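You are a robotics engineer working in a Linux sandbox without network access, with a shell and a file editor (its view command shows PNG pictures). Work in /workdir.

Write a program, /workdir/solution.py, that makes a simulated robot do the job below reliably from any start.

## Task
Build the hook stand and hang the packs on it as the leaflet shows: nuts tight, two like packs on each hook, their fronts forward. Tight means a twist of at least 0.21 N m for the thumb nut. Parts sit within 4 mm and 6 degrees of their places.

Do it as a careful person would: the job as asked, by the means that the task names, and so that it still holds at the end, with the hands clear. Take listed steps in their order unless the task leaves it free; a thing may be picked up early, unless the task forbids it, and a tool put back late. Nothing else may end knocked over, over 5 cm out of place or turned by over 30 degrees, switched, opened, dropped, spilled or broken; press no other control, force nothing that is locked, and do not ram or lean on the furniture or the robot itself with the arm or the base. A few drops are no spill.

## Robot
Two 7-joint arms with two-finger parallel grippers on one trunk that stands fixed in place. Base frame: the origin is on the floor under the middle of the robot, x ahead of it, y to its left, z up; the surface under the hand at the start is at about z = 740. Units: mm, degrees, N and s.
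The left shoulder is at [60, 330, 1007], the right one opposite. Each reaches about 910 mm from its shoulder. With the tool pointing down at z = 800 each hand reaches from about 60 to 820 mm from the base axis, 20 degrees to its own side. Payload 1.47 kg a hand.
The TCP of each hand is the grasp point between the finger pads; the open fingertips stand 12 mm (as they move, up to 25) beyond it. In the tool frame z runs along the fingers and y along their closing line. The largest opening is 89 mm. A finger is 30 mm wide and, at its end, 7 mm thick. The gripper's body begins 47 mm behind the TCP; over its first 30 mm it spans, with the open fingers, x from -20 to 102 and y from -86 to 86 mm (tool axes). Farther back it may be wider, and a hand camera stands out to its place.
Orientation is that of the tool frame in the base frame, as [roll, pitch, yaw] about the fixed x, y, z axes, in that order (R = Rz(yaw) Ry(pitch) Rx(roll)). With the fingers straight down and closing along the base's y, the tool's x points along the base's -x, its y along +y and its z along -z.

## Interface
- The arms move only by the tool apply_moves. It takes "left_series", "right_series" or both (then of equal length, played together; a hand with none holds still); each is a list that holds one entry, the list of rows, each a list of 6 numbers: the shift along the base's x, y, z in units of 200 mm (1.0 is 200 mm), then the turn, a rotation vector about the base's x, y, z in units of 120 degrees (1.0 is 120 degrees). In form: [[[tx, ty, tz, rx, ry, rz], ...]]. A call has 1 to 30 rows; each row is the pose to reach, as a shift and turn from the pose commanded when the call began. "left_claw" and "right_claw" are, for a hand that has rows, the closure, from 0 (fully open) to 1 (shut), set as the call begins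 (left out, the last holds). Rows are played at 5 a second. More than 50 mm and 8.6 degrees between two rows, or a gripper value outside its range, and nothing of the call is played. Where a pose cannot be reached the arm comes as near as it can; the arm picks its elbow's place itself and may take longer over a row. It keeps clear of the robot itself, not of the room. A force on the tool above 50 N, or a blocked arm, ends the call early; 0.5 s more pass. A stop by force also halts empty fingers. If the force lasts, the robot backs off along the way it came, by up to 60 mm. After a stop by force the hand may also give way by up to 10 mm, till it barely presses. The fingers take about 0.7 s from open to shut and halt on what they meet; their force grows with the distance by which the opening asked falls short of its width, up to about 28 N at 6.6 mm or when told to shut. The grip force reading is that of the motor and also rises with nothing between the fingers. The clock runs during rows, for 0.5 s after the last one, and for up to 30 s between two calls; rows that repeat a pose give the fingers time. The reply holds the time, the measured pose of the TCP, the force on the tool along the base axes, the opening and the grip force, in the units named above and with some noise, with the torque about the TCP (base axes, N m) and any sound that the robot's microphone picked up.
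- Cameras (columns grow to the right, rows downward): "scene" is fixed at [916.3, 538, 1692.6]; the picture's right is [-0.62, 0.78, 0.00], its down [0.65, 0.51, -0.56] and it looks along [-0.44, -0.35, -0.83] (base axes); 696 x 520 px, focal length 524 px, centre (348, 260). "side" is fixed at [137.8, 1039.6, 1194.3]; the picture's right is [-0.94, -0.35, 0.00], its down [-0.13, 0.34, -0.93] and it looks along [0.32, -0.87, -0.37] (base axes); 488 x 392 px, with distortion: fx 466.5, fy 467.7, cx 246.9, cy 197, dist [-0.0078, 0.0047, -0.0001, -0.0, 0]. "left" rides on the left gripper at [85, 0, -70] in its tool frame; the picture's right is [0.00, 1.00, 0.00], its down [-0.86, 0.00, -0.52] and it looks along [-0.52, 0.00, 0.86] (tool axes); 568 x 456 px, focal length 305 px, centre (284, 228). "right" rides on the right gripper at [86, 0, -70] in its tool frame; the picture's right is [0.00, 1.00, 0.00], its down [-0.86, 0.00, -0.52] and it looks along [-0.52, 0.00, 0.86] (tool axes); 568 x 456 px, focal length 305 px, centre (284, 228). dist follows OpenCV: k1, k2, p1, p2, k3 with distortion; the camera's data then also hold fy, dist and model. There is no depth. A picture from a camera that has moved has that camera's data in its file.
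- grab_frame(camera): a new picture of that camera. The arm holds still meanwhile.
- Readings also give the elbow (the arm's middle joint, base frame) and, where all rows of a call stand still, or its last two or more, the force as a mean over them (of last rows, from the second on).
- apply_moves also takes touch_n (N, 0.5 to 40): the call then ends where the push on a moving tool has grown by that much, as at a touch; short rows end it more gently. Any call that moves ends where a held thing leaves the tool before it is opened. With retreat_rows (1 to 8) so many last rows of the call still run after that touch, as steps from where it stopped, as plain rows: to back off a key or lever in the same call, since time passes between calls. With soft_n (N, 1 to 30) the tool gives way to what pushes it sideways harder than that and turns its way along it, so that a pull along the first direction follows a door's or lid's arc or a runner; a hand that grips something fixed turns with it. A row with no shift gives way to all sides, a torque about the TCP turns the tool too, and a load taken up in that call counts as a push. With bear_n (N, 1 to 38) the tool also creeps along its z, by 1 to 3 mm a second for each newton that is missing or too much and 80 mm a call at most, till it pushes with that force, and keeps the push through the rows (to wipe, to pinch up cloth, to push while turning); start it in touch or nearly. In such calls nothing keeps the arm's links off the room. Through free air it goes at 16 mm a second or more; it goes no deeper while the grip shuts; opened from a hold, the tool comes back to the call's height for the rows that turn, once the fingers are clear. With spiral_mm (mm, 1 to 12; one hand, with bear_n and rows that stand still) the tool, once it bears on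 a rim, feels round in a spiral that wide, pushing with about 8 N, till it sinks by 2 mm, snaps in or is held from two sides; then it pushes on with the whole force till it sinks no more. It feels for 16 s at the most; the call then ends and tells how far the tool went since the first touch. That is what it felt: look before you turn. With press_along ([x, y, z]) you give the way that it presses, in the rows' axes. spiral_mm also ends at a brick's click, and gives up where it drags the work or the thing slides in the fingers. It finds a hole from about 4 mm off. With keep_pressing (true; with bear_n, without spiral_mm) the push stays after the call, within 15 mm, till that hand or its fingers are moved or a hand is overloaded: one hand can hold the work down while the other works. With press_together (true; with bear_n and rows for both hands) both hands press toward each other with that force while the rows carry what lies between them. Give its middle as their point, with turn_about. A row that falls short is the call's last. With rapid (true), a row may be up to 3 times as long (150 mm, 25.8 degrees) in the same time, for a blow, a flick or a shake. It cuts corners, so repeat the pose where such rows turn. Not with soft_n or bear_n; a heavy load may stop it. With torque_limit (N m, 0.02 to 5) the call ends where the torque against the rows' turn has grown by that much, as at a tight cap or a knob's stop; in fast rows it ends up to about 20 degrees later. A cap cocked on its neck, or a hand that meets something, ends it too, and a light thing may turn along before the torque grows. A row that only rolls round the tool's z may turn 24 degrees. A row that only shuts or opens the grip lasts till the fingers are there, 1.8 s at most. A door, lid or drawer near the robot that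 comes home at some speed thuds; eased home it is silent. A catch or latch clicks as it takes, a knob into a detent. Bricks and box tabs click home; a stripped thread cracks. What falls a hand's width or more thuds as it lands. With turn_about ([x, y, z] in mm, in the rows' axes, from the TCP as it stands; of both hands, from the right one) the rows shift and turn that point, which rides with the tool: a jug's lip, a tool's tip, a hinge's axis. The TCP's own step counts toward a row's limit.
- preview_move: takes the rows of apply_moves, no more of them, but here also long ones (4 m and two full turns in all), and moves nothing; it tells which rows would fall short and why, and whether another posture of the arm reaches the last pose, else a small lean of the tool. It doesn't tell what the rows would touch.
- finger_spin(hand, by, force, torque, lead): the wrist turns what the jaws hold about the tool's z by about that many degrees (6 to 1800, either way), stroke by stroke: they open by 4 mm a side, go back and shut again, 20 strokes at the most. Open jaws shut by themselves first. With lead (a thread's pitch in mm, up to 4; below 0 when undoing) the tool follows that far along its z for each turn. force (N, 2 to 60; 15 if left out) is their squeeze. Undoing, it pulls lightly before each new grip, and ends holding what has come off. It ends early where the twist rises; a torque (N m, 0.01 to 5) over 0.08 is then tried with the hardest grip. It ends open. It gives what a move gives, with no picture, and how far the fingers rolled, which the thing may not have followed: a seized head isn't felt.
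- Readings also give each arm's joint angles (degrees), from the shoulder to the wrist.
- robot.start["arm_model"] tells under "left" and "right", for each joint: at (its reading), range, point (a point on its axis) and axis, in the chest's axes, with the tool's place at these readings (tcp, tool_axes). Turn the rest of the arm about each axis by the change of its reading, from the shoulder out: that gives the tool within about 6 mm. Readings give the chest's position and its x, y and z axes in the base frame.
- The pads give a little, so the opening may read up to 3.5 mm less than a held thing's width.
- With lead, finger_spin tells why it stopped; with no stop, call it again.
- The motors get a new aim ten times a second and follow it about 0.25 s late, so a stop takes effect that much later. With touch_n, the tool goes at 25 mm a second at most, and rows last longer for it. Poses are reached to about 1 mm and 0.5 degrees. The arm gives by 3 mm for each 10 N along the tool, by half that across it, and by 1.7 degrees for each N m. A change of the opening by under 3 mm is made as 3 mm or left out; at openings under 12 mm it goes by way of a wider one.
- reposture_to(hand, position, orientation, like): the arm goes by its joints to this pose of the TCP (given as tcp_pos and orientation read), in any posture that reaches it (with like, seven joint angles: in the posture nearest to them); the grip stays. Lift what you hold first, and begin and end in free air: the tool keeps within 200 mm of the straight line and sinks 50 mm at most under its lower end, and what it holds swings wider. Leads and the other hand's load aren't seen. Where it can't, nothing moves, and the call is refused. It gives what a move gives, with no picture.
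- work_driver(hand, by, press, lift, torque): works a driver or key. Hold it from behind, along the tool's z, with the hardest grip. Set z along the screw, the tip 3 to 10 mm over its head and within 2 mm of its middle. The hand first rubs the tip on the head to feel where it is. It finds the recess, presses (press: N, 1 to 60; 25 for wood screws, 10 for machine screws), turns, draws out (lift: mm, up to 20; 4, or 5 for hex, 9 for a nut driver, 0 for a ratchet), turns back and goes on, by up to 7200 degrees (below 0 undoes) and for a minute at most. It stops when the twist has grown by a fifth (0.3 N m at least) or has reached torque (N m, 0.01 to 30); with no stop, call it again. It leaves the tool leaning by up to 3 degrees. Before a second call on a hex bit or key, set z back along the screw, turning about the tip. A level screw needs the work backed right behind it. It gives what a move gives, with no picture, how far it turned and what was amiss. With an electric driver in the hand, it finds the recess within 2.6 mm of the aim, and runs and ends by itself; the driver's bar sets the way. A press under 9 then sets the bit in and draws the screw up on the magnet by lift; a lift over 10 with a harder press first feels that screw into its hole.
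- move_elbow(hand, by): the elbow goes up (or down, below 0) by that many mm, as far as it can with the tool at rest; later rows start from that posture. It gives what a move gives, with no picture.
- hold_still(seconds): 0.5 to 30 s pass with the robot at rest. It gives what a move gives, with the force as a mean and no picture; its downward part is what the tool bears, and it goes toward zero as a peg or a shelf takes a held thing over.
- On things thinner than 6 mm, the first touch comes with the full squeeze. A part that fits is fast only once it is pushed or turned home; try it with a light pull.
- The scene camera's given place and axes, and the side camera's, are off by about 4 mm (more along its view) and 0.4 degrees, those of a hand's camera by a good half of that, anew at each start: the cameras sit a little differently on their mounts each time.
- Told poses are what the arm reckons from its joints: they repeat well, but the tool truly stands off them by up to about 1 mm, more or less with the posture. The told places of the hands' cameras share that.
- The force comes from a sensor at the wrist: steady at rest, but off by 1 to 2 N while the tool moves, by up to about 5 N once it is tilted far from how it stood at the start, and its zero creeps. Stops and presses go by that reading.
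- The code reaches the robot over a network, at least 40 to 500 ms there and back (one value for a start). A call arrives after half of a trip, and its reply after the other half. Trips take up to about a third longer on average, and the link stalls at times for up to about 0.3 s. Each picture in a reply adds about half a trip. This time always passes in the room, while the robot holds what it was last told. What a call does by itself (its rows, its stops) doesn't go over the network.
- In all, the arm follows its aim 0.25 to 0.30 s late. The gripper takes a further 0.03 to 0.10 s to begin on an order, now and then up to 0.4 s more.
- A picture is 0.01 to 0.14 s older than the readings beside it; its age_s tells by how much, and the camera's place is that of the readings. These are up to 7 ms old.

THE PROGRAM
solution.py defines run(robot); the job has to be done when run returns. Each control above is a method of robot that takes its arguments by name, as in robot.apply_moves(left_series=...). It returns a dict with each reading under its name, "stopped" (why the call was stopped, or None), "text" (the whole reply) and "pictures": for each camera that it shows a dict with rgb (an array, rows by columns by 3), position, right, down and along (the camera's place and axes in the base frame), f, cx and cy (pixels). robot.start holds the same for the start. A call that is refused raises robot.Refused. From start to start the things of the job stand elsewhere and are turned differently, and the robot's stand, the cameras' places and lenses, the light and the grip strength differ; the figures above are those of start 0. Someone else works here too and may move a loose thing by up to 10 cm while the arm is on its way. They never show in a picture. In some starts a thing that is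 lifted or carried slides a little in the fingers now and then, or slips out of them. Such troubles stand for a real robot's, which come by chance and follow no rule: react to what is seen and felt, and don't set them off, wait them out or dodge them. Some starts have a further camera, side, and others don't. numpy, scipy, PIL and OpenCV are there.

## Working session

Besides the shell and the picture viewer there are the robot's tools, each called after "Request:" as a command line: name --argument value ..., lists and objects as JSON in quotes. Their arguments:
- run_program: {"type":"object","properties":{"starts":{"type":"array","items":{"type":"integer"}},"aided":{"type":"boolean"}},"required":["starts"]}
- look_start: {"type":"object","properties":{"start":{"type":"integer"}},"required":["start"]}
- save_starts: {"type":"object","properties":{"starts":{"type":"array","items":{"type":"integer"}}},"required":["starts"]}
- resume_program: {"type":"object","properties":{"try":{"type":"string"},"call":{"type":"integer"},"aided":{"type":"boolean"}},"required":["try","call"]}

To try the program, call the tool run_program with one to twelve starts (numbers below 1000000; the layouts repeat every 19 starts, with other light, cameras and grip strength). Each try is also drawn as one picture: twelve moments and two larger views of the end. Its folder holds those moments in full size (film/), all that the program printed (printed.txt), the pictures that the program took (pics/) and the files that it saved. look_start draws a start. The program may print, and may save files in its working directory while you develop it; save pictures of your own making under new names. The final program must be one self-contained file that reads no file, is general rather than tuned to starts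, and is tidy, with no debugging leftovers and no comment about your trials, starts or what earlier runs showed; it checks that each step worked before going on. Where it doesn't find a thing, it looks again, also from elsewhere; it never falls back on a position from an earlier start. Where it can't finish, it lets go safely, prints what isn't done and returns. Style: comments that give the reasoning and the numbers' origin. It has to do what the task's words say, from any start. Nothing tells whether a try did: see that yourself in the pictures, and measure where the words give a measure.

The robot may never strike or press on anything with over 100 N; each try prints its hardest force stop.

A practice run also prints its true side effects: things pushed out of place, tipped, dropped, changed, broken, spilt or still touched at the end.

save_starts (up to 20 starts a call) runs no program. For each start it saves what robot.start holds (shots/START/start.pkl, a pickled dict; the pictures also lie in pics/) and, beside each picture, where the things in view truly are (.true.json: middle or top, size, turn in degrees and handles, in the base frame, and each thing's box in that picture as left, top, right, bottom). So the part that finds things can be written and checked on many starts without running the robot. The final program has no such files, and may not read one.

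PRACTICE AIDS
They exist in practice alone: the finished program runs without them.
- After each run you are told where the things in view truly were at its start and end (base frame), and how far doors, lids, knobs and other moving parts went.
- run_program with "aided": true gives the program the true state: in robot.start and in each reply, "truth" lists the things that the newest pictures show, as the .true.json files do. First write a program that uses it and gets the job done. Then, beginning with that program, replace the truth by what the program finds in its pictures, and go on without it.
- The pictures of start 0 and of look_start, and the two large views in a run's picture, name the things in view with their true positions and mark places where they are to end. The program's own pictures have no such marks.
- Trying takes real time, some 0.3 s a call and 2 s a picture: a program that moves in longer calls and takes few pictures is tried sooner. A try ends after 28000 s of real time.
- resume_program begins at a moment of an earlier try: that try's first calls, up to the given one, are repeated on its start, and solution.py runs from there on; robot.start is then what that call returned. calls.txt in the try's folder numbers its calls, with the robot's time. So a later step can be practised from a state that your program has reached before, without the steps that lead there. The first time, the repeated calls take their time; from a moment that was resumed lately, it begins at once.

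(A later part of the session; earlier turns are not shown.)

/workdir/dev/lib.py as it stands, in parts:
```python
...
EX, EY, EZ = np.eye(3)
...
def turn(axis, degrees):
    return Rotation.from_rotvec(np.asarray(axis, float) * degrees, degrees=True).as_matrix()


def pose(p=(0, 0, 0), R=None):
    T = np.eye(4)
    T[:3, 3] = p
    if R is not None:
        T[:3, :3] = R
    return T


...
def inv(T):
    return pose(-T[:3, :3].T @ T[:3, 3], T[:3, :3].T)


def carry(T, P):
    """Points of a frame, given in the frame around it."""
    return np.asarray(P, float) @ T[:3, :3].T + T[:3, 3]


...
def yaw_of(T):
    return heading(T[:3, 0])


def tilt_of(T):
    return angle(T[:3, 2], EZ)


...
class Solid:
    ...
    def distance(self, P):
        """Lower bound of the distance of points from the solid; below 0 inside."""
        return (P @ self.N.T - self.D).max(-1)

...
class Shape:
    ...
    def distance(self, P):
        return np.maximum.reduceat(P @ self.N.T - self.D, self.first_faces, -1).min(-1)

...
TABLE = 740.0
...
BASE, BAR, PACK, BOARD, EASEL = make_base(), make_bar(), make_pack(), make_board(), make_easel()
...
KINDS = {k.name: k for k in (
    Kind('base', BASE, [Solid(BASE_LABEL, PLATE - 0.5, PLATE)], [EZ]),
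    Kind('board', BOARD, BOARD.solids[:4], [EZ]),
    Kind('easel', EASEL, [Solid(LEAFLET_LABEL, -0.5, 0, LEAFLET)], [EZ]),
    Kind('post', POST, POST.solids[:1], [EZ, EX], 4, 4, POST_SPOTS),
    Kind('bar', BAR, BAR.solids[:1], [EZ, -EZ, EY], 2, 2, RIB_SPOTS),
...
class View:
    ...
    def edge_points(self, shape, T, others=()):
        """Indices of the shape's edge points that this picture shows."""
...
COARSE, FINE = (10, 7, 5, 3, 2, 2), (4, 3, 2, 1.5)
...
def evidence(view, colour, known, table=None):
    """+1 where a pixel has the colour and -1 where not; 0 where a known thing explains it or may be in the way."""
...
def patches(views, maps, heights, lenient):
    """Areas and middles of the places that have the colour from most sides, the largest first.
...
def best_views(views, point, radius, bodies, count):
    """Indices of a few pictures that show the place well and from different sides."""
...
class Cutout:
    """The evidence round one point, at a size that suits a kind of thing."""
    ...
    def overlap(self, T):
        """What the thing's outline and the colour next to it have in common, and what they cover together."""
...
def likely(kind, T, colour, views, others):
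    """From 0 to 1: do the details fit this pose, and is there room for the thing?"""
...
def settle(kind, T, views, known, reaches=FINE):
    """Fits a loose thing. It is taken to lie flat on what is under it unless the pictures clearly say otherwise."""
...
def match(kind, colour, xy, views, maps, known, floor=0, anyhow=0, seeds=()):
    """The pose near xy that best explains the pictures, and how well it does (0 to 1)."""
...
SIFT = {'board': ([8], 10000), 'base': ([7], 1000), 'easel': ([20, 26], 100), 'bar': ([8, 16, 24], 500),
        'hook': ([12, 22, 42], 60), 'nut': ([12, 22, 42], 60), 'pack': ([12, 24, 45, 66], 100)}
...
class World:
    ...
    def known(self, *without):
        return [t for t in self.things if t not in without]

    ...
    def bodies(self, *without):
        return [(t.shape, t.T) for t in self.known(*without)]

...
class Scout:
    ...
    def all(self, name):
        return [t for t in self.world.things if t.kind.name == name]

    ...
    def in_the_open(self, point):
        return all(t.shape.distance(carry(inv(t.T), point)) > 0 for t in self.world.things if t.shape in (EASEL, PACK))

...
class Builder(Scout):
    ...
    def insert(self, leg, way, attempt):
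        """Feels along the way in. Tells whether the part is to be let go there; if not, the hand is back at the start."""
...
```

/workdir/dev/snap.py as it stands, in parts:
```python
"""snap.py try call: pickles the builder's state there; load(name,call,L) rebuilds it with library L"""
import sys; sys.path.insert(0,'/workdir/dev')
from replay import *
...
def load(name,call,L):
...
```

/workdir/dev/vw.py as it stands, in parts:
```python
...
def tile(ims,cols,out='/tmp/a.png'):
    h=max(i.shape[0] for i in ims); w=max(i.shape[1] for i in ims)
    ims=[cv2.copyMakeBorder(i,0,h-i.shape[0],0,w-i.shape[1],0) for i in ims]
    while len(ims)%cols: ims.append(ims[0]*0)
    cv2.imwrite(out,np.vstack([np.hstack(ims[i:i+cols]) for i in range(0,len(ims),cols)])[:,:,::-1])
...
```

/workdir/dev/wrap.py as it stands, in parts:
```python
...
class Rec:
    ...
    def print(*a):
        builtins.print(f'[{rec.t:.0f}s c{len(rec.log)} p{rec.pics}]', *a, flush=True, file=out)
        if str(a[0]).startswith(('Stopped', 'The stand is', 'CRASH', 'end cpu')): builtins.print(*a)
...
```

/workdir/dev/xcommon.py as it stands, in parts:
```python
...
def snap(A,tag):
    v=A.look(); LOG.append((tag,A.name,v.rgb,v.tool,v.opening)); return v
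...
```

```bash
cd /workdir; cat > /tmp/t.py <<'E'
import sys; sys.path.insert(0,'/workdir/dev')
import snap, lib as L
from lib import *
np.set_printoptions(suppress=True,precision=2,linewidth=200)
B,vs=snap.load('030_start392',543,L)
tr=[t for t in vs[122].truth if 'tie' in t['name']]; print(tr)
W=B.world; known=W.known()
for views in (vs[119:122],vs[119:125],vs[119:145]):
    maps=[evidence(v,'pink',known,W.table) for v in views]
    P=patches(views,maps,SIFT['pack'][0],True)
    print([(round(a),xy.round(),bool(B.in_the_open(np.r_[xy,TABLE+10]))) for a,xy in P[:6]])
    for xy in [np.array([838,-116.])]:
        T,q=match(KINDS['pack'],'pink',xy,views,maps,known,0,300)
        print(q,T is not None and (carry(T,KINDS['pack'].middle),T[:3,2],T[:3,1]))
        if T is not None:
            others=[(t.shape,t.T) for t in known]
            ch=best_views(views,np.r_[xy,770],60,others,5); v5=[views[i] for i in ch]
            print(ch,'share',settle(KINDS['pack'],T,v5,known)[1],'likely',likely(KINDS['pack'],T,'pink',v5,others),[Cutout(views[i],maps[i],KINDS['pack'],np.r_[xy,770],55).overlap(T) for i in ch])
views=vs[119:125]
maps=[evidence(v,'pink',known,W.table) for v in views]
snap.tile([np.uint8(np.dstack([127+127*m]*3)) for m in maps[:4]]+[v.rgb for v in views[:4]],4)
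E
python3 /tmp/t.py
```

```text
[{'name': 'hair tie pack', 'centre': [838.0, -116.0, 776.0], 'size': [52.0, 22.0, 98.0], 'yaw': 104.0, 'tilt': 57, 'foot_top_z': [740.0, 812.0]}, {'name': 'hair tie pack', 'centre': [708.0, -167.0, 842.0], 'size': [52.0, 22.0, 98.0], 'yaw': 110.0, 'tilt': 1, 'foot_top_z': [793.0, 891.0]}]
[(3, array([771., -84.]), True), (1, array([ 825., -155.]), True), (207, array([ 809., -159.]), True), (153, array([792., -92.]), True), (35, array([ 779., -198.]), True), (2, array([ 798., -296.]), True)]
0.13598068069970592 (array([ 810.75, -126.41,  790.02]), array([-0.1 , -0.09,  0.99]), array([-0.97, -0.23, -0.12]))
[np.int64(0), np.int64(1)] share 0.29229772 likely 0.9970360065345412 [array([117.64, 229.18], dtype=float32), array([ 69.96, 168.63], dtype=float32)]
[(8, array([843., -89.]), True), (13, array([843., -87.]), True), (10, array([837.,  -8.]), True), (7, array([698., -19.]), True), (4, array([ 855., -227.]), True), (4, array([ 856., -255.]), True)]
0.04873628710636543 (array([ 848.62, -134.92,  770.3 ]), array([ 0.84, -0.26,  0.47]), array([-0.47,  0.06,  0.88]))
[np.int64(3), np.int64(0), np.int64(4), np.int64(1), np.int64(5)] share 0.24987 likely 0.7362886825485392 [array([ 0.  , 24.84], dtype=float32), array([139.28, 340.2 ], dtype=float32), array([ 0.  , 27.78], dtype=float32), array([ 44.97, 179.57], dtype=float32), array([ 0.  , 27.78], dtype=float32)]
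[(8, array([843., -89.]), True), (2, array([285., 700.]), True), (2, array([177., 692.]), True), (1, array([312., 697.]), True), (143, array([302., 704.]), True), (18, array([176., 693.]), True)]
0.28982406728422694 (array([ 841.24, -120.27,  771.81]), array([0.89, 0.11, 0.44]), array([-0.43, -0.1 ,  0.89]))
[np.int64(3), np.int64(0), np.int64(13), np.int64(22), np.int64(4)] share 0.39616773 likely 0.9742650379757711 [array([0., 0.], dtype=float32), array([159.82, 291.8 ], dtype=float32), array([ 0.  , 61.85], dtype=float32), array([496.28, 534.79], dtype=float32), array([0., 0.], dtype=float32)]
```

View /tmp/a.png

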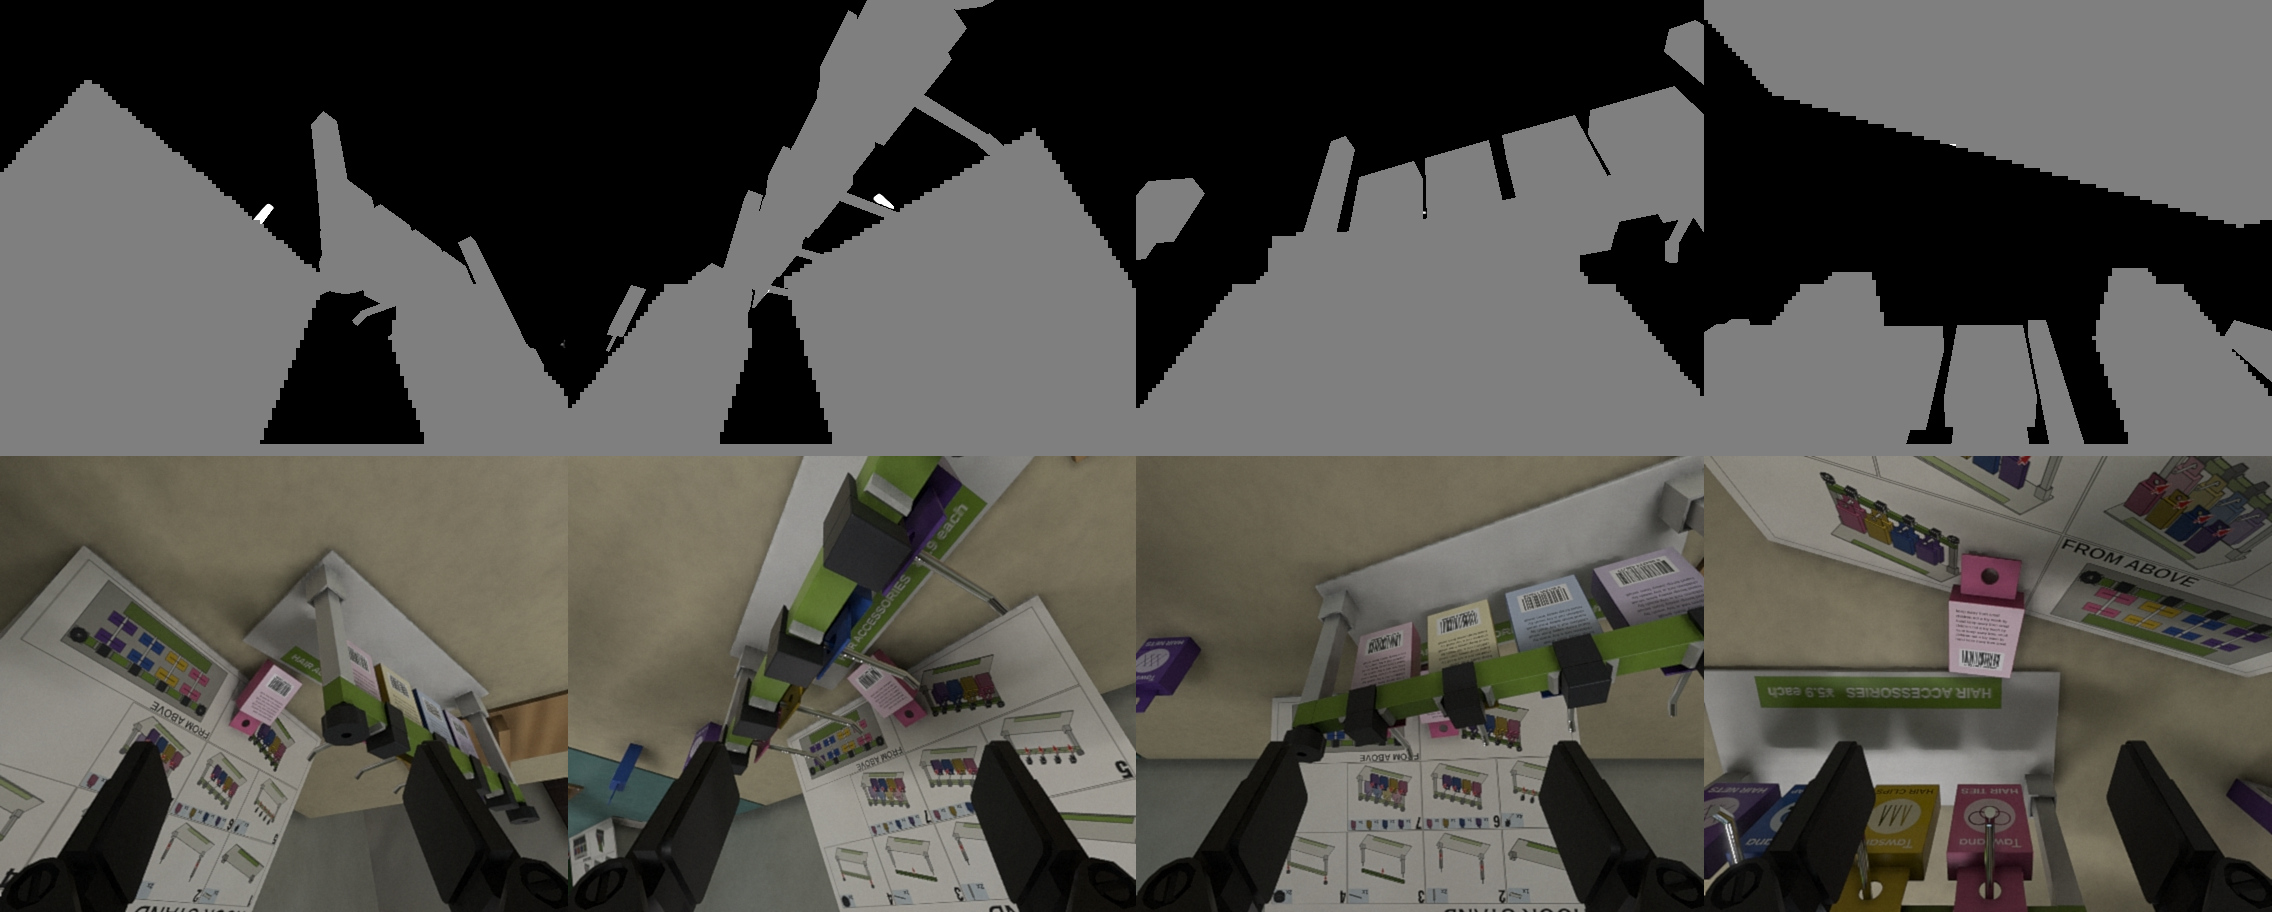

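```bash
cd /workdir; cat > /tmp/t.py <<'E'
import sys,time; sys.path.insert(0,'/workdir/dev')
import snap, lib as L
from lib import *
np.set_printoptions(suppress=True,precision=2,linewidth=200)
B,vs=snap.load('030_start392',543,L)
W=B.world; known=W.known(); easel=B.all('easel')[0]
for views in (vs[119:122],vs[119:123],vs[119:125],vs[125:143]):
  for colour in ('pink','yellow','purple','blue','dark'):
    maps=[evidence(v,colour,W.known(easel),W.table) for v in views]
    P=patches(views,maps,SIFT['pack' if colour!='dark' else 'nut'][0],True)
    P=[(a,xy,EASEL.distance(carry(inv(easel.T),np.r_[xy,TABLE+10]))) for a,xy in P if a>60]
    print(len(views),colour,[(round(a),xy.round(),round(float(d))) for a,xy,d in P if d<80])
    for a,xy,d in P:
        if -30<d<80:
          for k in (['pack'] if colour!='dark' else ['nut','hook']):
            t0=time.time(); T,q=match(KINDS[k],colour,xy,views,maps,known,0,300)
            print('     ',k,xy.round(),round(q,2),T is not None and (carry(T,KINDS[k].shape.middle),round(tilt_of(T)),T[:3,1]),round(time.time()-t0,1))
E
python3 /tmp/t.py
```

```text
3 pink [(1233, array([ 874., -109.]), -10), (170, array([ 889., -194.]), -10), (119, array([872., -16.]), -10), (5619, array([ 880., -125.]), -10), (379, array([875., -16.]), -10), (190, array([1036.,   79.]), 6), (177, array([1043.,  -57.]), 2), (148, array([1058., -174.]), 8)]
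      pack [ 874. -109.] 0.0 False 0.0
      pack [ 889. -194.] 0.13 (array([ 871.85, -157.52,  801.32]), 83, array([-0.4 , -0.72,  0.57])) 0.8
      pack [872. -16.] 0.0 False 0.7
      pack [ 880. -125.] 0.0 False 0.0
      pack [875. -16.] 0.0 False 0.7
      pack [1036.   79.] 0.0 False 0.0
      pack [1043.  -57.] 0.0 False 0.0
      pack [1058. -174.] 0.0 False 0.0
3 yellow [(170, array([ 887., -227.]), -10), (129, array([872., -31.]), -10), (952, array([ 904., -229.]), -10), (509, array([891., -37.]), -10)]
      pack [ 887. -227.] 0.0 False 0.7
      pack [872. -31.] 0.0 False 0.7
      pack [ 904. -229.] 0.0 False 0.7
      pack [891. -37.] 0.0 False 0.7
3 purple [(239, array([870., -66.]), -10), (98, array([ 875., -287.]), -6), (82, array([ 898., -296.]), -10), (939, array([ 900., -291.]), -10), (824, array([879., -70.]), -10), (118, array([1014., -150.]), -10), (111, array([1083., -323.]), 20), (61, array([981., -29.]), -10)]
      pack [870. -66.] 0.0 False 0.7
      pack [ 875. -287.] 0.0 False 1.3
      pack [ 898. -296.] 0.0 False 0.7
      pack [ 900. -291.] 0.0 False 0.7
      pack [879. -70.] 0.0 False 0.7
      pack [1014. -150.] 0.0 False 0.0
      pack [1083. -323.] 0.0 False 0.0
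      pack [981. -29.] 0.0 False 0.0
3 blue [(327, array([ 886., -260.]), -10), (196, array([871., -48.]), -10), (1488, array([ 904., -265.]), -10), (598, array([887., -54.]), -10), (207, array([1036., -143.]), -10), (158, array([1073.,   88.]), 43)]
      pack [ 886. -260.] 0.0 False 0.7
      pack [871. -48.] 0.0 False 0.7
      pack [ 904. -265.] 0.0 False 0.7
      pack [887. -54.] 0.0 False 0.7
      pack [1036. -143.] 0.0 False 0.0
      pack [1073.   88.] 0.0 False 0.7
3 dark [(246, array([ 953., -229.]), -10), (182, array([897., -98.]), -10), (106, array([ 921., -283.]), -10), (106, array([ 791., -134.]), 56), (90, array([ 916., -212.]), -10), (71, array([ 966., -291.]), -10), (69, array([898., -54.]), -10), (3357, array([875., -91.]), -10), (2572, array([ 944., -269.]), -10), (89, array([938.,  75.]), 2)]
      nut [ 953. -229.] 0.0 False 0.0
      hook [ 953. -229.] 0.0 False 0.0
      nut [897. -98.] 0.0 False 0.0
      hook [897. -98.] 0.0 False 0.0
      nut [ 921. -283.] 0.0 False 0.0
      hook [ 921. -283.] 0.0 False 0.0
      nut [ 791. -134.] 0.0 False 0.4
      hook [ 791. -134.] 0.0 False 0.3
      nut [ 916. -212.] 0.0 False 0.0
      hook [ 916. -212.] 0.0 False 0.0
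      nut [ 966. -291.] 0.0 False 0.0
      hook [ 966. -291.] 0.0 False 0.0
      nut [898. -54.] 0.0 False 0.0
      hook [898. -54.] 0.0 False 0.0
      nut [875. -91.] 0.0 False 0.0
      hook [875. -91.] 0.0 False 0.0
      nut [ 944. -269.] 0.0 False 0.0
      hook [ 944. -269.] 0.0 False 0.0
      nut [938.  75.] 0.0 False 0.1
      hook [938.  75.] 0.0 False 0.2
4 pink [(953, array([ 869., -110.]), -10), (128, array([872., -17.]), -10), (2036, array([ 873., -110.]), -10), (356, array([ 884., -195.]), -10), (324, array([874., -16.]), -10), (190, array([1036.,   79.]), 6), (177, array([1043.,  -57.]), 2), (157, array([933., -31.]), -10), (148, array([1058., -174.]), 8), (123, array([ 823., -170.]), 31), (90, array([ 931., -152.]), -10)]
      pack [ 869. -110.] 0.16 (array([ 831.67, -115.32,  777.96]), 72, array([-0.3 , -0.08,  0.95])) 2.2
      pack [872. -17.] 0.13 (array([868.27, -65.77, 750.19]), 84, array([-0.03,  0.1 ,  0.99])) 1.4
      pack [ 873. -110.] 0.24 (array([873.88, -78.65, 750.9 ]), 90, array([0., 0., 1.])) 1.0
      pack [ 884. -195.] 0.12 (array([ 876.62, -159.61,  750.9 ]), 90, array([-0., -0.,  1.])) 1.4
      pack [874. -16.] 0.07 (array([868.93, -60.37, 750.54]), 84, array([-0.05,  0.11,  0.99])) 1.5
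      pack [1036.   79.] 0.0 False 0.0
      pack [1043.  -57.] 0.0 False 0.0
      pack [933. -31.] 0.0 False 0.0
      pack [1058. -174.] 0.0 False 0.0
      pack [ 823. -170.] 0.09 (array([ 841.57, -128.83,  750.9 ]), 90, array([ 0., -0.,  1.])) 2.1
      pack [ 931. -152.] 0.0 False 0.0
4 yellow [(107, array([871., -31.]), -10), (368, array([ 887., -226.]), -10), (239, array([873., -31.]), -10)]
      pack [871. -31.] 0.0 False 1.4
      pack [ 887. -226.] 0.0 False 1.4
      pack [873. -31.] 0.0 False 1.4
4 purple [(190, array([870., -66.]), -10), (374, array([ 889., -298.]), -10), (304, array([872., -66.]), -10), (118, array([1014., -150.]), -10), (111, array([1083., -323.]), 20), (61, array([981., -29.]), -10)]
      pack [870. -66.] 0.0 False 1.4
      pack [ 889. -298.] 0.0 False 1.4
      pack [872. -66.] 0.0 False 1.4
      pack [1014. -150.] 0.0 False 0.0
      pack [1083. -323.] 0.0 False 0.0
      pack [981. -29.] 0.0 False 0.0
4 blue [(170, array([871., -48.]), -10), (63, array([ 895., -266.]), -10), (557, array([ 888., -262.]), -10), (296, array([871., -48.]), -10), (207, array([1036., -143.]), -10), (158, array([1073.,   88.]), 43), (98, array([ 952., -322.]), -10)]
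      pack [871. -48.] 0.0 False 1.4
      pack [ 895. -266.] 0.0 False 1.4
      pack [ 888. -262.] 0.0 False 1.3
      pack [871. -48.] 0.0 False 1.4
      pack [1036. -143.] 0.0 False 0.0
      pack [1073.   88.] 0.0 False 0.7
      pack [ 952. -322.] 0.0 False 0.7
4 dark [(1609, array([ 949., -292.]), -10), (1090, array([918., -71.]), -10), (151, array([ 907., -208.]), -10), (126, array([ 792., -134.]), 56), (89, array([938.,  75.]), 2)]
      nut [ 949. -292.] 0.0 False 0.0
      hook [ 949. -292.] 0.0 False 0.0
      nut [918. -71.] 0.0 False 0.0
      hook [918. -71.] 0.0 False 0.0
      nut [ 907. -208.] 0.0 False 0.0
      hook [ 907. -208.] 0.0 False 0.0
      nut [ 792. -134.] 0.0 False 0.5
      hook [ 792. -134.] 0.0 False 0.5
      nut [938.  75.] 0.0 False 0.1
      hook [938.  75.] 0.0 False 0.2
6 pink [(1073, array([ 867., -110.]), -10), (170, array([872., -16.]), -10), (153, array([ 884., -200.]), -10), (1791, array([ 866., -110.]), -10), (546, array([ 883., -200.]), -10), (390, array([874., -12.]), -10), (335, array([ 956., -194.]), -10), (190, array([1036.,   79.]), 6), (177, array([1043.,  -57.]), 2), (148, array([1058., -174.]), 8), (110, array([939., -32.]), -10)]
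      pack [ 867. -110.] 0.19 (array([ 830.89, -116.73,  781.63]), 83, array([-0.11, -0.11,  0.99])) 4.0
      pack [872. -16.] 0.13 (array([868.26, -65.82, 750.23]), 85, array([-0.03,  0.09,  1.  ])) 1.5
      pack [ 884. -200.] 0.08 (array([ 884.51, -163.54,  750.9 ]), 90, array([ 0., -0.,  1.])) 1.5
      pack [ 866. -110.] 0.21 (array([ 896.97, -101.26,  788.74]), 83, array([0.11, 0.04, 0.99])) 4.1
      pack [ 883. -200.] 0.15 (array([ 880.16, -162.53,  749.21]), 91, array([-0.02,  0.01,  1.  ])) 1.5
      pack [874. -12.] 0.06 (array([867.19, -55.14, 747.82]), 90, array([-0.05,  0.  ,  1.  ])) 1.5
      pack [ 956. -194.] 0.0 False 0.0
      pack [1036.   79.] 0.0 False 0.0
      pack [1043.  -57.] 0.0 False 0.0
      pack [1058. -174.] 0.0 False 0.0
      pack [939. -32.] 0.0 False 0.0
6 yellow [(121, array([871., -31.]), -10), (111, array([ 885., -230.]), -10), (487, array([ 885., -232.]), -10), (297, array([ 952., -211.]), -10), (280, array([872., -29.]), -10)]
      pack [871. -31.] 0.0 False 1.3
      pack [ 885. -230.] 0.0 False 1.4
      pack [ 885. -232.] 0.0 False 1.3
      pack [ 952. -211.] 0.0 False 0.0
      pack [872. -29.] 0.0 False 1.4
6 purple [(208, array([870., -65.]), -10), (111, array([ 890., -298.]), -10), (565, array([ 890., -300.]), -10), (335, array([871., -63.]), -10), (323, array([ 945., -245.]), -10), (134, array([ 936., -101.]), -10), (118, array([1014., -150.]), -10), (111, array([1083., -323.]), 20), (61, array([981., -29.]), -10)]
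      pack [870. -65.] 0.0 False 1.3
      pack [ 890. -298.] 0.0 False 1.3
      pack [ 890. -300.] 0.0 False 1.2
      pack [871. -63.] 0.0 False 1.3
      pack [ 945. -245.] 0.0 False 0.0
      pack [ 936. -101.] 0.0 False 0.0
      pack [1014. -150.] 0.0 False 0.0
      pack [1083. -323.] 0.0 False 0.0
      pack [981. -29.] 0.0 False 0.0
6 blue [(181, array([871., -48.]), -10), (78, array([ 894., -271.]), -10), (526, array([ 888., -267.]), -10), (395, array([ 950., -232.]), -10), (381, array([872., -46.]), -10), (207, array([1036., -143.]), -10), (160, array([937., -82.]), -10), (158, array([1073.,   88.]), 43), (94, array([ 952., -322.]), -10)]
      pack [871. -48.] 0.0 False 1.4
      pack [ 894. -271.] 0.0 False 1.4
      pack [ 888. -267.] 0.0 False 1.4
      pack [ 950. -232.] 0.0 False 0.0
      pack [872. -46.] 0.0 False 1.3
      pack [1036. -143.] 0.0 False 0.0
      pack [937. -82.] 0.0 False 0.0
      pack [1073.   88.] 0.0 False 0.7
      pack [ 952. -322.] 0.0 False 0.7
6 dark [(148, array([ 965., -258.]), -10), (95, array([878., -85.]), -10), (90, array([ 904., -301.]), -10), (1602, array([ 964., -281.]), -10), (833, array([877., -75.]), -10), (700, array([ 906., -293.]), -10), (514, array([ 901., -198.]), -10), (461, array([952., -54.]), -10), (89, array([938.,  75.]), 2)]
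      nut [ 965. -258.] 0.0 False 0.0
      hook [ 965. -258.] 0.0 False 0.0
      nut [878. -85.] 0.0 False 0.0
      hook [878. -85.] 0.0 False 0.0
      nut [ 904. -301.] 0.0 False 0.0
      hook [ 904. -301.] 0.0 False 0.0
      nut [ 964. -281.] 0.0 False 0.0
      hook [ 964. -281.] 0.0 False 0.0
      nut [877. -75.] 0.0 False 0.0
      hook [877. -75.] 0.0 False 0.0
      nut [ 906. -293.] 0.0 False 0.0
      hook [ 906. -293.] 0.0 False 0.0
      nut [ 901. -198.] 0.0 False 0.0
      hook [ 901. -198.] 0.0 False 0.0
      nut [952. -54.] 0.0 False 0.0
      hook [952. -54.] 0.0 False 0.0
      nut [938.  75.] 0.0 False 0.1
      hook [938.  75.] 0.0 False 0.1
18 pink [(919, array([ 866., -108.]), -10), (421, array([ 909., -158.]), -10), (125, array([873., -20.]), -10), (123, array([ 880., -195.]), -10), (5134, array([ 871., -108.]), -10), (185, array([ 809., -182.]), 44), (165, array([984.,  56.]), -10), (83, array([1014.,  -40.]), -10)]
      pack [ 866. -108.] 0.36 (array([ 835.9 , -114.25,  778.58]), 64, array([-0.44, -0.09,  0.9 ])) 2.2
      pack [ 909. -158.] 0.0 False 0.0
      pack [873. -20.] 0.0 False 0.0
      pack [ 880. -195.] 0.0 False 0.0
      pack [ 871. -108.] 0.0 False 0.0
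      pack [ 809. -182.] 0.11 (array([ 848.73, -148.08,  812.82]), 126, array([-0.67,  0.7 ,  0.24])) 2.3
      pack [984.  56.] 0.0 False 0.0
      pack [1014.  -40.] 0.0 False 0.0
18 yellow [(79, array([869., -33.]), -10), (72, array([ 882., -227.]), -10), (400, array([ 887., -219.]), -10), (304, array([877., -41.]), -10)]
      pack [869. -33.] 0.0 False 0.0
      pack [ 882. -227.] 0.0 False 0.0
      pack [ 887. -219.] 0.0 False 0.0
      pack [877. -41.] 0.0 False 0.0
18 purple [(254, array([869., -66.]), -10), (156, array([ 881., -294.]), -10), (820, array([ 887., -293.]), -10), (580, array([869., -65.]), -10), (61, array([ 985., -301.]), -10)]
      pack [869. -66.] 0.0 False 0.0
      pack [ 881. -294.] 0.0 False 2.0
      pack [ 887. -293.] 0.0 False 0.0
      pack [869. -65.] 0.0 False 0.0
      pack [ 985. -301.] 0.0 False 0.0
18 blue [(169, array([870., -49.]), -10), (112, array([ 881., -261.]), -10), (792, array([ 890., -256.]), -10), (496, array([872., -50.]), -10), (106, array([944., -81.]), -10), (88, array([ 976., -261.]), -10), (66, array([994.,  42.]), -10)]
      pack [870. -49.] 0.0 False 0.0
      pack [ 881. -261.] 0.0 False 2.0
      pack [ 890. -256.] 0.0 False 0.0
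      pack [872. -50.] 0.0 False 0.0
      pack [944. -81.] 0.0 False 0.0
      pack [ 976. -261.] 0.0 False 0.0
      pack [994.  42.] 0.0 False 0.0
18 dark [(274, array([988.,  29.]), -10), (64, array([ 928., -225.]), -10), (2627, array([978.,  29.]), -10), (1416, array([ 862., -113.]), -7), (424, array([ 919., -201.]), -10), (129, array([ 929., -288.]), -10), (63, array([ 934., -259.]), -10)]
      nut [988.  29.] 0.0 False 0.0
      hook [988.  29.] 0.0 False 0.0
      nut [ 928. -225.] 0.0 False 0.0
      hook [ 928. -225.] 0.0 False 0.0
      nut [978.  29.] 0.0 False 0.0
      hook [978.  29.] 0.0 False 0.0
      nut [ 862. -113.] 0.0 False 0.0
      hook [ 862. -113.] 0.0 False 0.0
      nut [ 919. -201.] 0.0 False 0.0
      hook [ 919. -201.] 0.0 False 0.0
      nut [ 929. -288.] 0.0 False 0.0
      hook [ 929. -288.] 0.0 False 0.0
      nut [ 934. -259.] 0.0 False 0.0
      hook [ 934. -259.] 0.0 False 0.0
```

```bash
cd /workdir; sed -n 75,171p src/c_fit.py; cat dev/vw.py; cat > /tmp/t.py <<'E'
import sys,time; sys.path.insert(0,'/workdir/dev')
import snap, lib as L
from lib import *
np.set_printoptions(suppress=True,precision=2,linewidth=200)
B,vs=snap.load('030_start392',543,L)
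W=B.world; known=W.known(); easel=B.all('easel')[0]; others=W.bodies()
K=KINDS['pack']; print('easel',easel.T[:3,3],yaw_of(easel.T),'base',B.base.T[:3,3],yaw_of(B.base.T))
R=turn(EZ,104)@turn(EX,57); T=pose(np.array([838,-116,776.])-R@PACK.middle,R); print(T[:3,2],'depth in easel',EASEL.distance(carry(inv(easel.T)@T,PACK.V)).min())
for idx in ([119,120,121],[119,120,122],[119,122]):
    views=[vs[i] for i in idx]
    S,share=settle(K,T,views,known,COARSE[1:]); print(idx,carry(S,PACK.middle),round(tilt_of(S)),share,[len(v.edge_points(PACK,S,others)) for v in views], likely(K,S,'pink',views,others))
    for kn in (known,W.known(easel)):
        maps=[evidence(v,'pink',kn,W.table) for v in views]
        print('   ',[Cutout(v,e,K,carry(T,PACK.middle),55).overlap(S).round() for v,e in zip(views,maps)])
        for xy in ([838,-116.],[855,-112.]):
            U,q=match(K,'pink',np.array(xy),views,maps,known,0,300); print('     ',xy,round(q,2),U is not None and (carry(U,PACK.middle),round(tilt_of(U))))
E
python3 /tmp/t.py
```

```text
    def find_edges(self, P, tangents, reach):
        """For each point: the normal, the offset (px) of the nearest strong edge along it, and a weight."""
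        uv = self.project(P)
        t = unit(self.project(P + 0.1 * tangents) - uv)
        n = np.c_[-t[:, 1], t[:, 0]]
        s = np.arange(-reach - 1.5, reach + 1.6, 0.5)
        across = uv[:, None] + s[:, None] * n[:, None]
        profile = sum(self.shades(across + k * t[:, None]) for k in (-1.2, 0, 1.2)) / 3
        slope, s = norm(profile[:, 2:] - profile[:, :-2]), s[1:-1]
        inner = slope[:, 1:-1]
        peaks = inner * (inner >= slope[:, :-2]) * (inner > slope[:, 2:]) * np.exp(-(s[1:-1] / reach) ** 2)
        j, k = peaks.argmax(1) + 1, np.arange(len(P))
        a, b, c = slope[k, j - 1], slope[k, j], slope[k, j + 1]
        # The grain makes slopes of about 3; a plain edge has more than 13.
        weight = np.clip((b - 3) / 10, 0, 1) * (peaks.max(1) > 0)
        offset = s[j] + 0.25 * (a - c) / np.minimum(a - 2 * b + c, -1e-6)
        return n, np.where(weight > 0, offset, 0), weight

    def edge_terms(self, shape, T, others, reach):
        i = self.edge_points(shape, T, others)
        return self.terms(shape.P[i], shape.T[i], T, reach)

    def terms(self, P, tangents, T, reach):
        """Edge points of the frame T, how their offsets change as they move (px/mm), the offsets and the weights."""
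        if len(P) < 4:
            return np.zeros((0, 3)), np.zeros((0, 3)), np.zeros(0), np.zeros(0)
        P = carry(T, P)
        n, offset, weight = self.find_edges(P, tangents @ T[:3, :3].T, reach)
        q = carry(inv(self.T), P)
        rate = np.c_[n, -(n * q[:, :2]).sum(1) / q[:, 2]] * self.f / q[:, 2:]
        return P, rate @ self.T[:3, :3].T, offset, weight


def sample(image, uv):
    uv = np.asarray(uv, np.float32)
    return cv2.remap(image, uv[..., 0], uv[..., 1], cv2.INTER_LINEAR, borderMode=cv2.BORDER_REPLICATE)


def jacobian(P, rate, frame):
    """Change of the edge offsets with shifts (mm) and turns (degrees) along the axes of a frame."""
    R = frame[:3, :3]
    return np.c_[rate @ R, np.radians(np.cross(P - frame[:3, 3], rate) @ R)]


def robust_step(J, offset, weight, scale, stiffness, gone):
    """Least squares that discounts stray edges, with a spring back to where the fit began."""
    x = np.zeros(J.shape[1])
    for k in (3.0, 2.0, 1.0, 1.0, 1.0):
        w = weight / (1 + ((offset - J @ x) / (k * scale)) ** 2)
        x = np.linalg.solve(J.T @ (J * w[:, None]) + np.diag(stiffness), J.T @ (w * offset) - stiffness * gone)
    return x


def moved(T, frame, x):
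    R = frame[:3, :3]
    return shifted(turned(T, from_rotvec(R @ x[3:]), frame[:3, 3]), R @ x[:3])


# How far a fit is expected to shift (mm) and turn (degrees) along each axis.
ON_TABLE = (10, 10, 0.01, 0.01, 0.01, 15)
ANY_WAY = (10, 10, 5, 10, 10, 15)
IN_FINGERS = (0.3, 0.4, 2, 0.4, 4, 0.6)
COARSE, FINE = (10, 7, 5, 3, 2, 2), (4, 3, 2, 1.5)


def fit(shape, T, views, freedom=ON_TABLE, others=(), reaches=FINE, axes=np.eye(3)):
    """Moves a shape till its edges lie on those in the pictures. Gives the pose and the share of edges found."""
    # Neighbouring edge points do not err independently, hence the firm spring.
    stiffness = 10 / np.asarray(freedom, float) ** 2
    gone, share = np.zeros(6), 0.0
    for reach in reaches:
        P, rate, offset, weight = map(np.concatenate, zip(*[v.edge_terms(shape, T, others, reach) for v in views]))
        if len(P) < 10:
            return T, 0.0
        frame = pose(carry(T, shape.middle), axes)
        J = jacobian(P, rate, frame)
        x = robust_step(J, offset, weight, reach / 4, stiffness, gone)
        T, gone = moved(T, frame, x), gone + x
        # Edges are found to 0.8 px, and the shapes are true to 0.4 mm.
        share = np.mean(np.minimum(2 * weight, 1) * (np.abs(offset - J @ x) < np.maximum(0.8, 0.4 * norm(rate))))
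    return T, share


def calibrate(camera, views, T):
    """Finds the camera's true place on the hand, and the base's pose, from views of the base between the open fingers."""
    stiffness = 1 / np.array([20, 20, 0.02, 0.01, 0.01, 10, 4, 4, 8, 0.5, 0.5, 0.5]) ** 2
    gone = np.zeros(12)
    for reach in (14, 10, 8, 6, 4, 3, 2, 2, 1.5):
        frame = pose(T[:3, 3])
        terms = [(v, 1, *v.edge_terms(BASE, T, (), reach)) for v in views]
        terms += [(v, 0, *v.terms(PAD_POINTS, PAD_TANGENTS, v.tool, reach)) for v in views]
        J = np.vstack([np.c_[of_base * jacobian(P, rate, frame), -jacobian(P, rate, v.T)] for v, of_base, P, rate, _, _ in terms])
        offset, weight = (np.concatenate([t[k] for t in terms]) for k in (4, 5))
        x = robust_step(J, offset, weight, reach / 4, stiffness * (30 if reach > 6 else 3), gone)
        T, gone = moved(T, frame, x[:6]), gone + x
        camera.mount = camera.mount @ pose(x[6:9], from_rotvec(x[9:]))
    return T, np.mean((np.minimum(2 * weight, 1) * (np.abs(offset - J @ x) < 0.8))[J[:, :6].any(1)])
import cv2,numpy as np,pickle
def gam(im,g=0.6): return (255*(im/255.)**g).astype(np.uint8)
def proj(pic,P):
    d=np.asarray(P,float)-pic['position']; z=d@pic['along']
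    return np.stack([pic['cx']+pic['f']*(d@pic['right'])/z,pic['cy']+pic['f']*(d@pic['down'])/z],-1)
def tile(ims,cols,out='/tmp/a.png'):
    h=max(i.shape[0] for i in ims); w=max(i.shape[1] for i in ims)
    ims=[cv2.copyMakeBorder(i,0,h-i.shape[0],0,w-i.shape[1],0) for i in ims]
    while len(ims)%cols: ims.append(ims[0]*0)
    cv2.imwrite(out,np.vstack([np.hstack(ims[i:i+cols]) for i in range(0,len(ims),cols)])[:,:,::-1])
def crop(pic,c,half,sc,label='',g=0.55,rot=True):
    u,v=c
    M=np.array([[sc,0,-sc*(u-half)],[0,sc,-sc*(v-half)]],float)
    im=cv2.warpAffine(gam(pic['rgb'],g),M,(int(2*half*sc),int(2*half*sc)),flags=cv2.INTER_CUBIC)
    if rot: im=im[::-1,::-1].copy()
    cv2.putText(im,label,(4,16),0,.5,(255,255,0),1)
    return im
easel [ 848.74 -144.53  740.  ] -85.48288684008872 base [696.44 -65.92 739.29] 109.75388518916009
[0.81 0.2  0.54] depth in easel 1.2333268382910847
[119, 120, 121] [ 838.98 -116.93  774.82] 58 0.87212366 [285, 211, 81] 0.998354106707215
    [array([154., 219.], dtype=float32), array([113., 158.], dtype=float32), array([ 3., 12.], dtype=float32)]
      [838, -116.0] 0.14 (array([ 810.75, -126.41,  790.02]), 8)
      [855, -112.0] 0.22 (array([ 822.02, -116.8 ,  785.85]), 82)
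    [array([875., 974.], dtype=float32), array([686., 765.], dtype=float32), array([408., 443.], dtype=float32)]
      [838, -116.0] 0.14 (array([ 832.81, -135.68,  798.47]), 26)
      [855, -112.0] 0.14 (array([ 833.07, -135.67,  798.4 ]), 27)
[119, 120, 122] [ 838.64 -116.72  774.96] 57 0.86409336 [288, 211, 229] 0.9989084717700643
    [array([154., 216.], dtype=float32), array([113., 153.], dtype=float32), array([1., 3.], dtype=float32)]
      [838, -116.0] 0.07 (array([ 850.75, -100.02,  779.6 ]), 68)
      [855, -112.0] 0.07 (array([ 847.96, -100.22,  781.28]), 71)
    [array([884., 968.], dtype=float32), array([689., 762.], dtype=float32), array([1026., 1109.], dtype=float32)]
      [838, -116.0] 0.13 (array([ 829.89, -113.27,  779.14]), 74)
      [855, -112.0] 0.13 (array([ 830.05, -114.12,  778.83]), 75)
[119, 122] [ 838.6  -116.66  774.92] 57 0.84108883 [289, 231] 0.9984281356699442
    [array([154., 212.], dtype=float32), array([2., 3.], dtype=float32)]
      [838, -116.0] 0.08 (array([ 845.81, -146.27,  783.62]), 57)
      [855, -112.0] 0.07 (array([ 848.69, -140.64,  778.77]), 57)
    [array([884., 966.], dtype=float32), array([1034., 1101.], dtype=float32)]
      [838, -116.0] 0.15 (array([873.41, -82.79, 776.41]), 59)
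      [855, -112.0] 0.18 (array([896.12, -99.73, 787.46]), 81)
```

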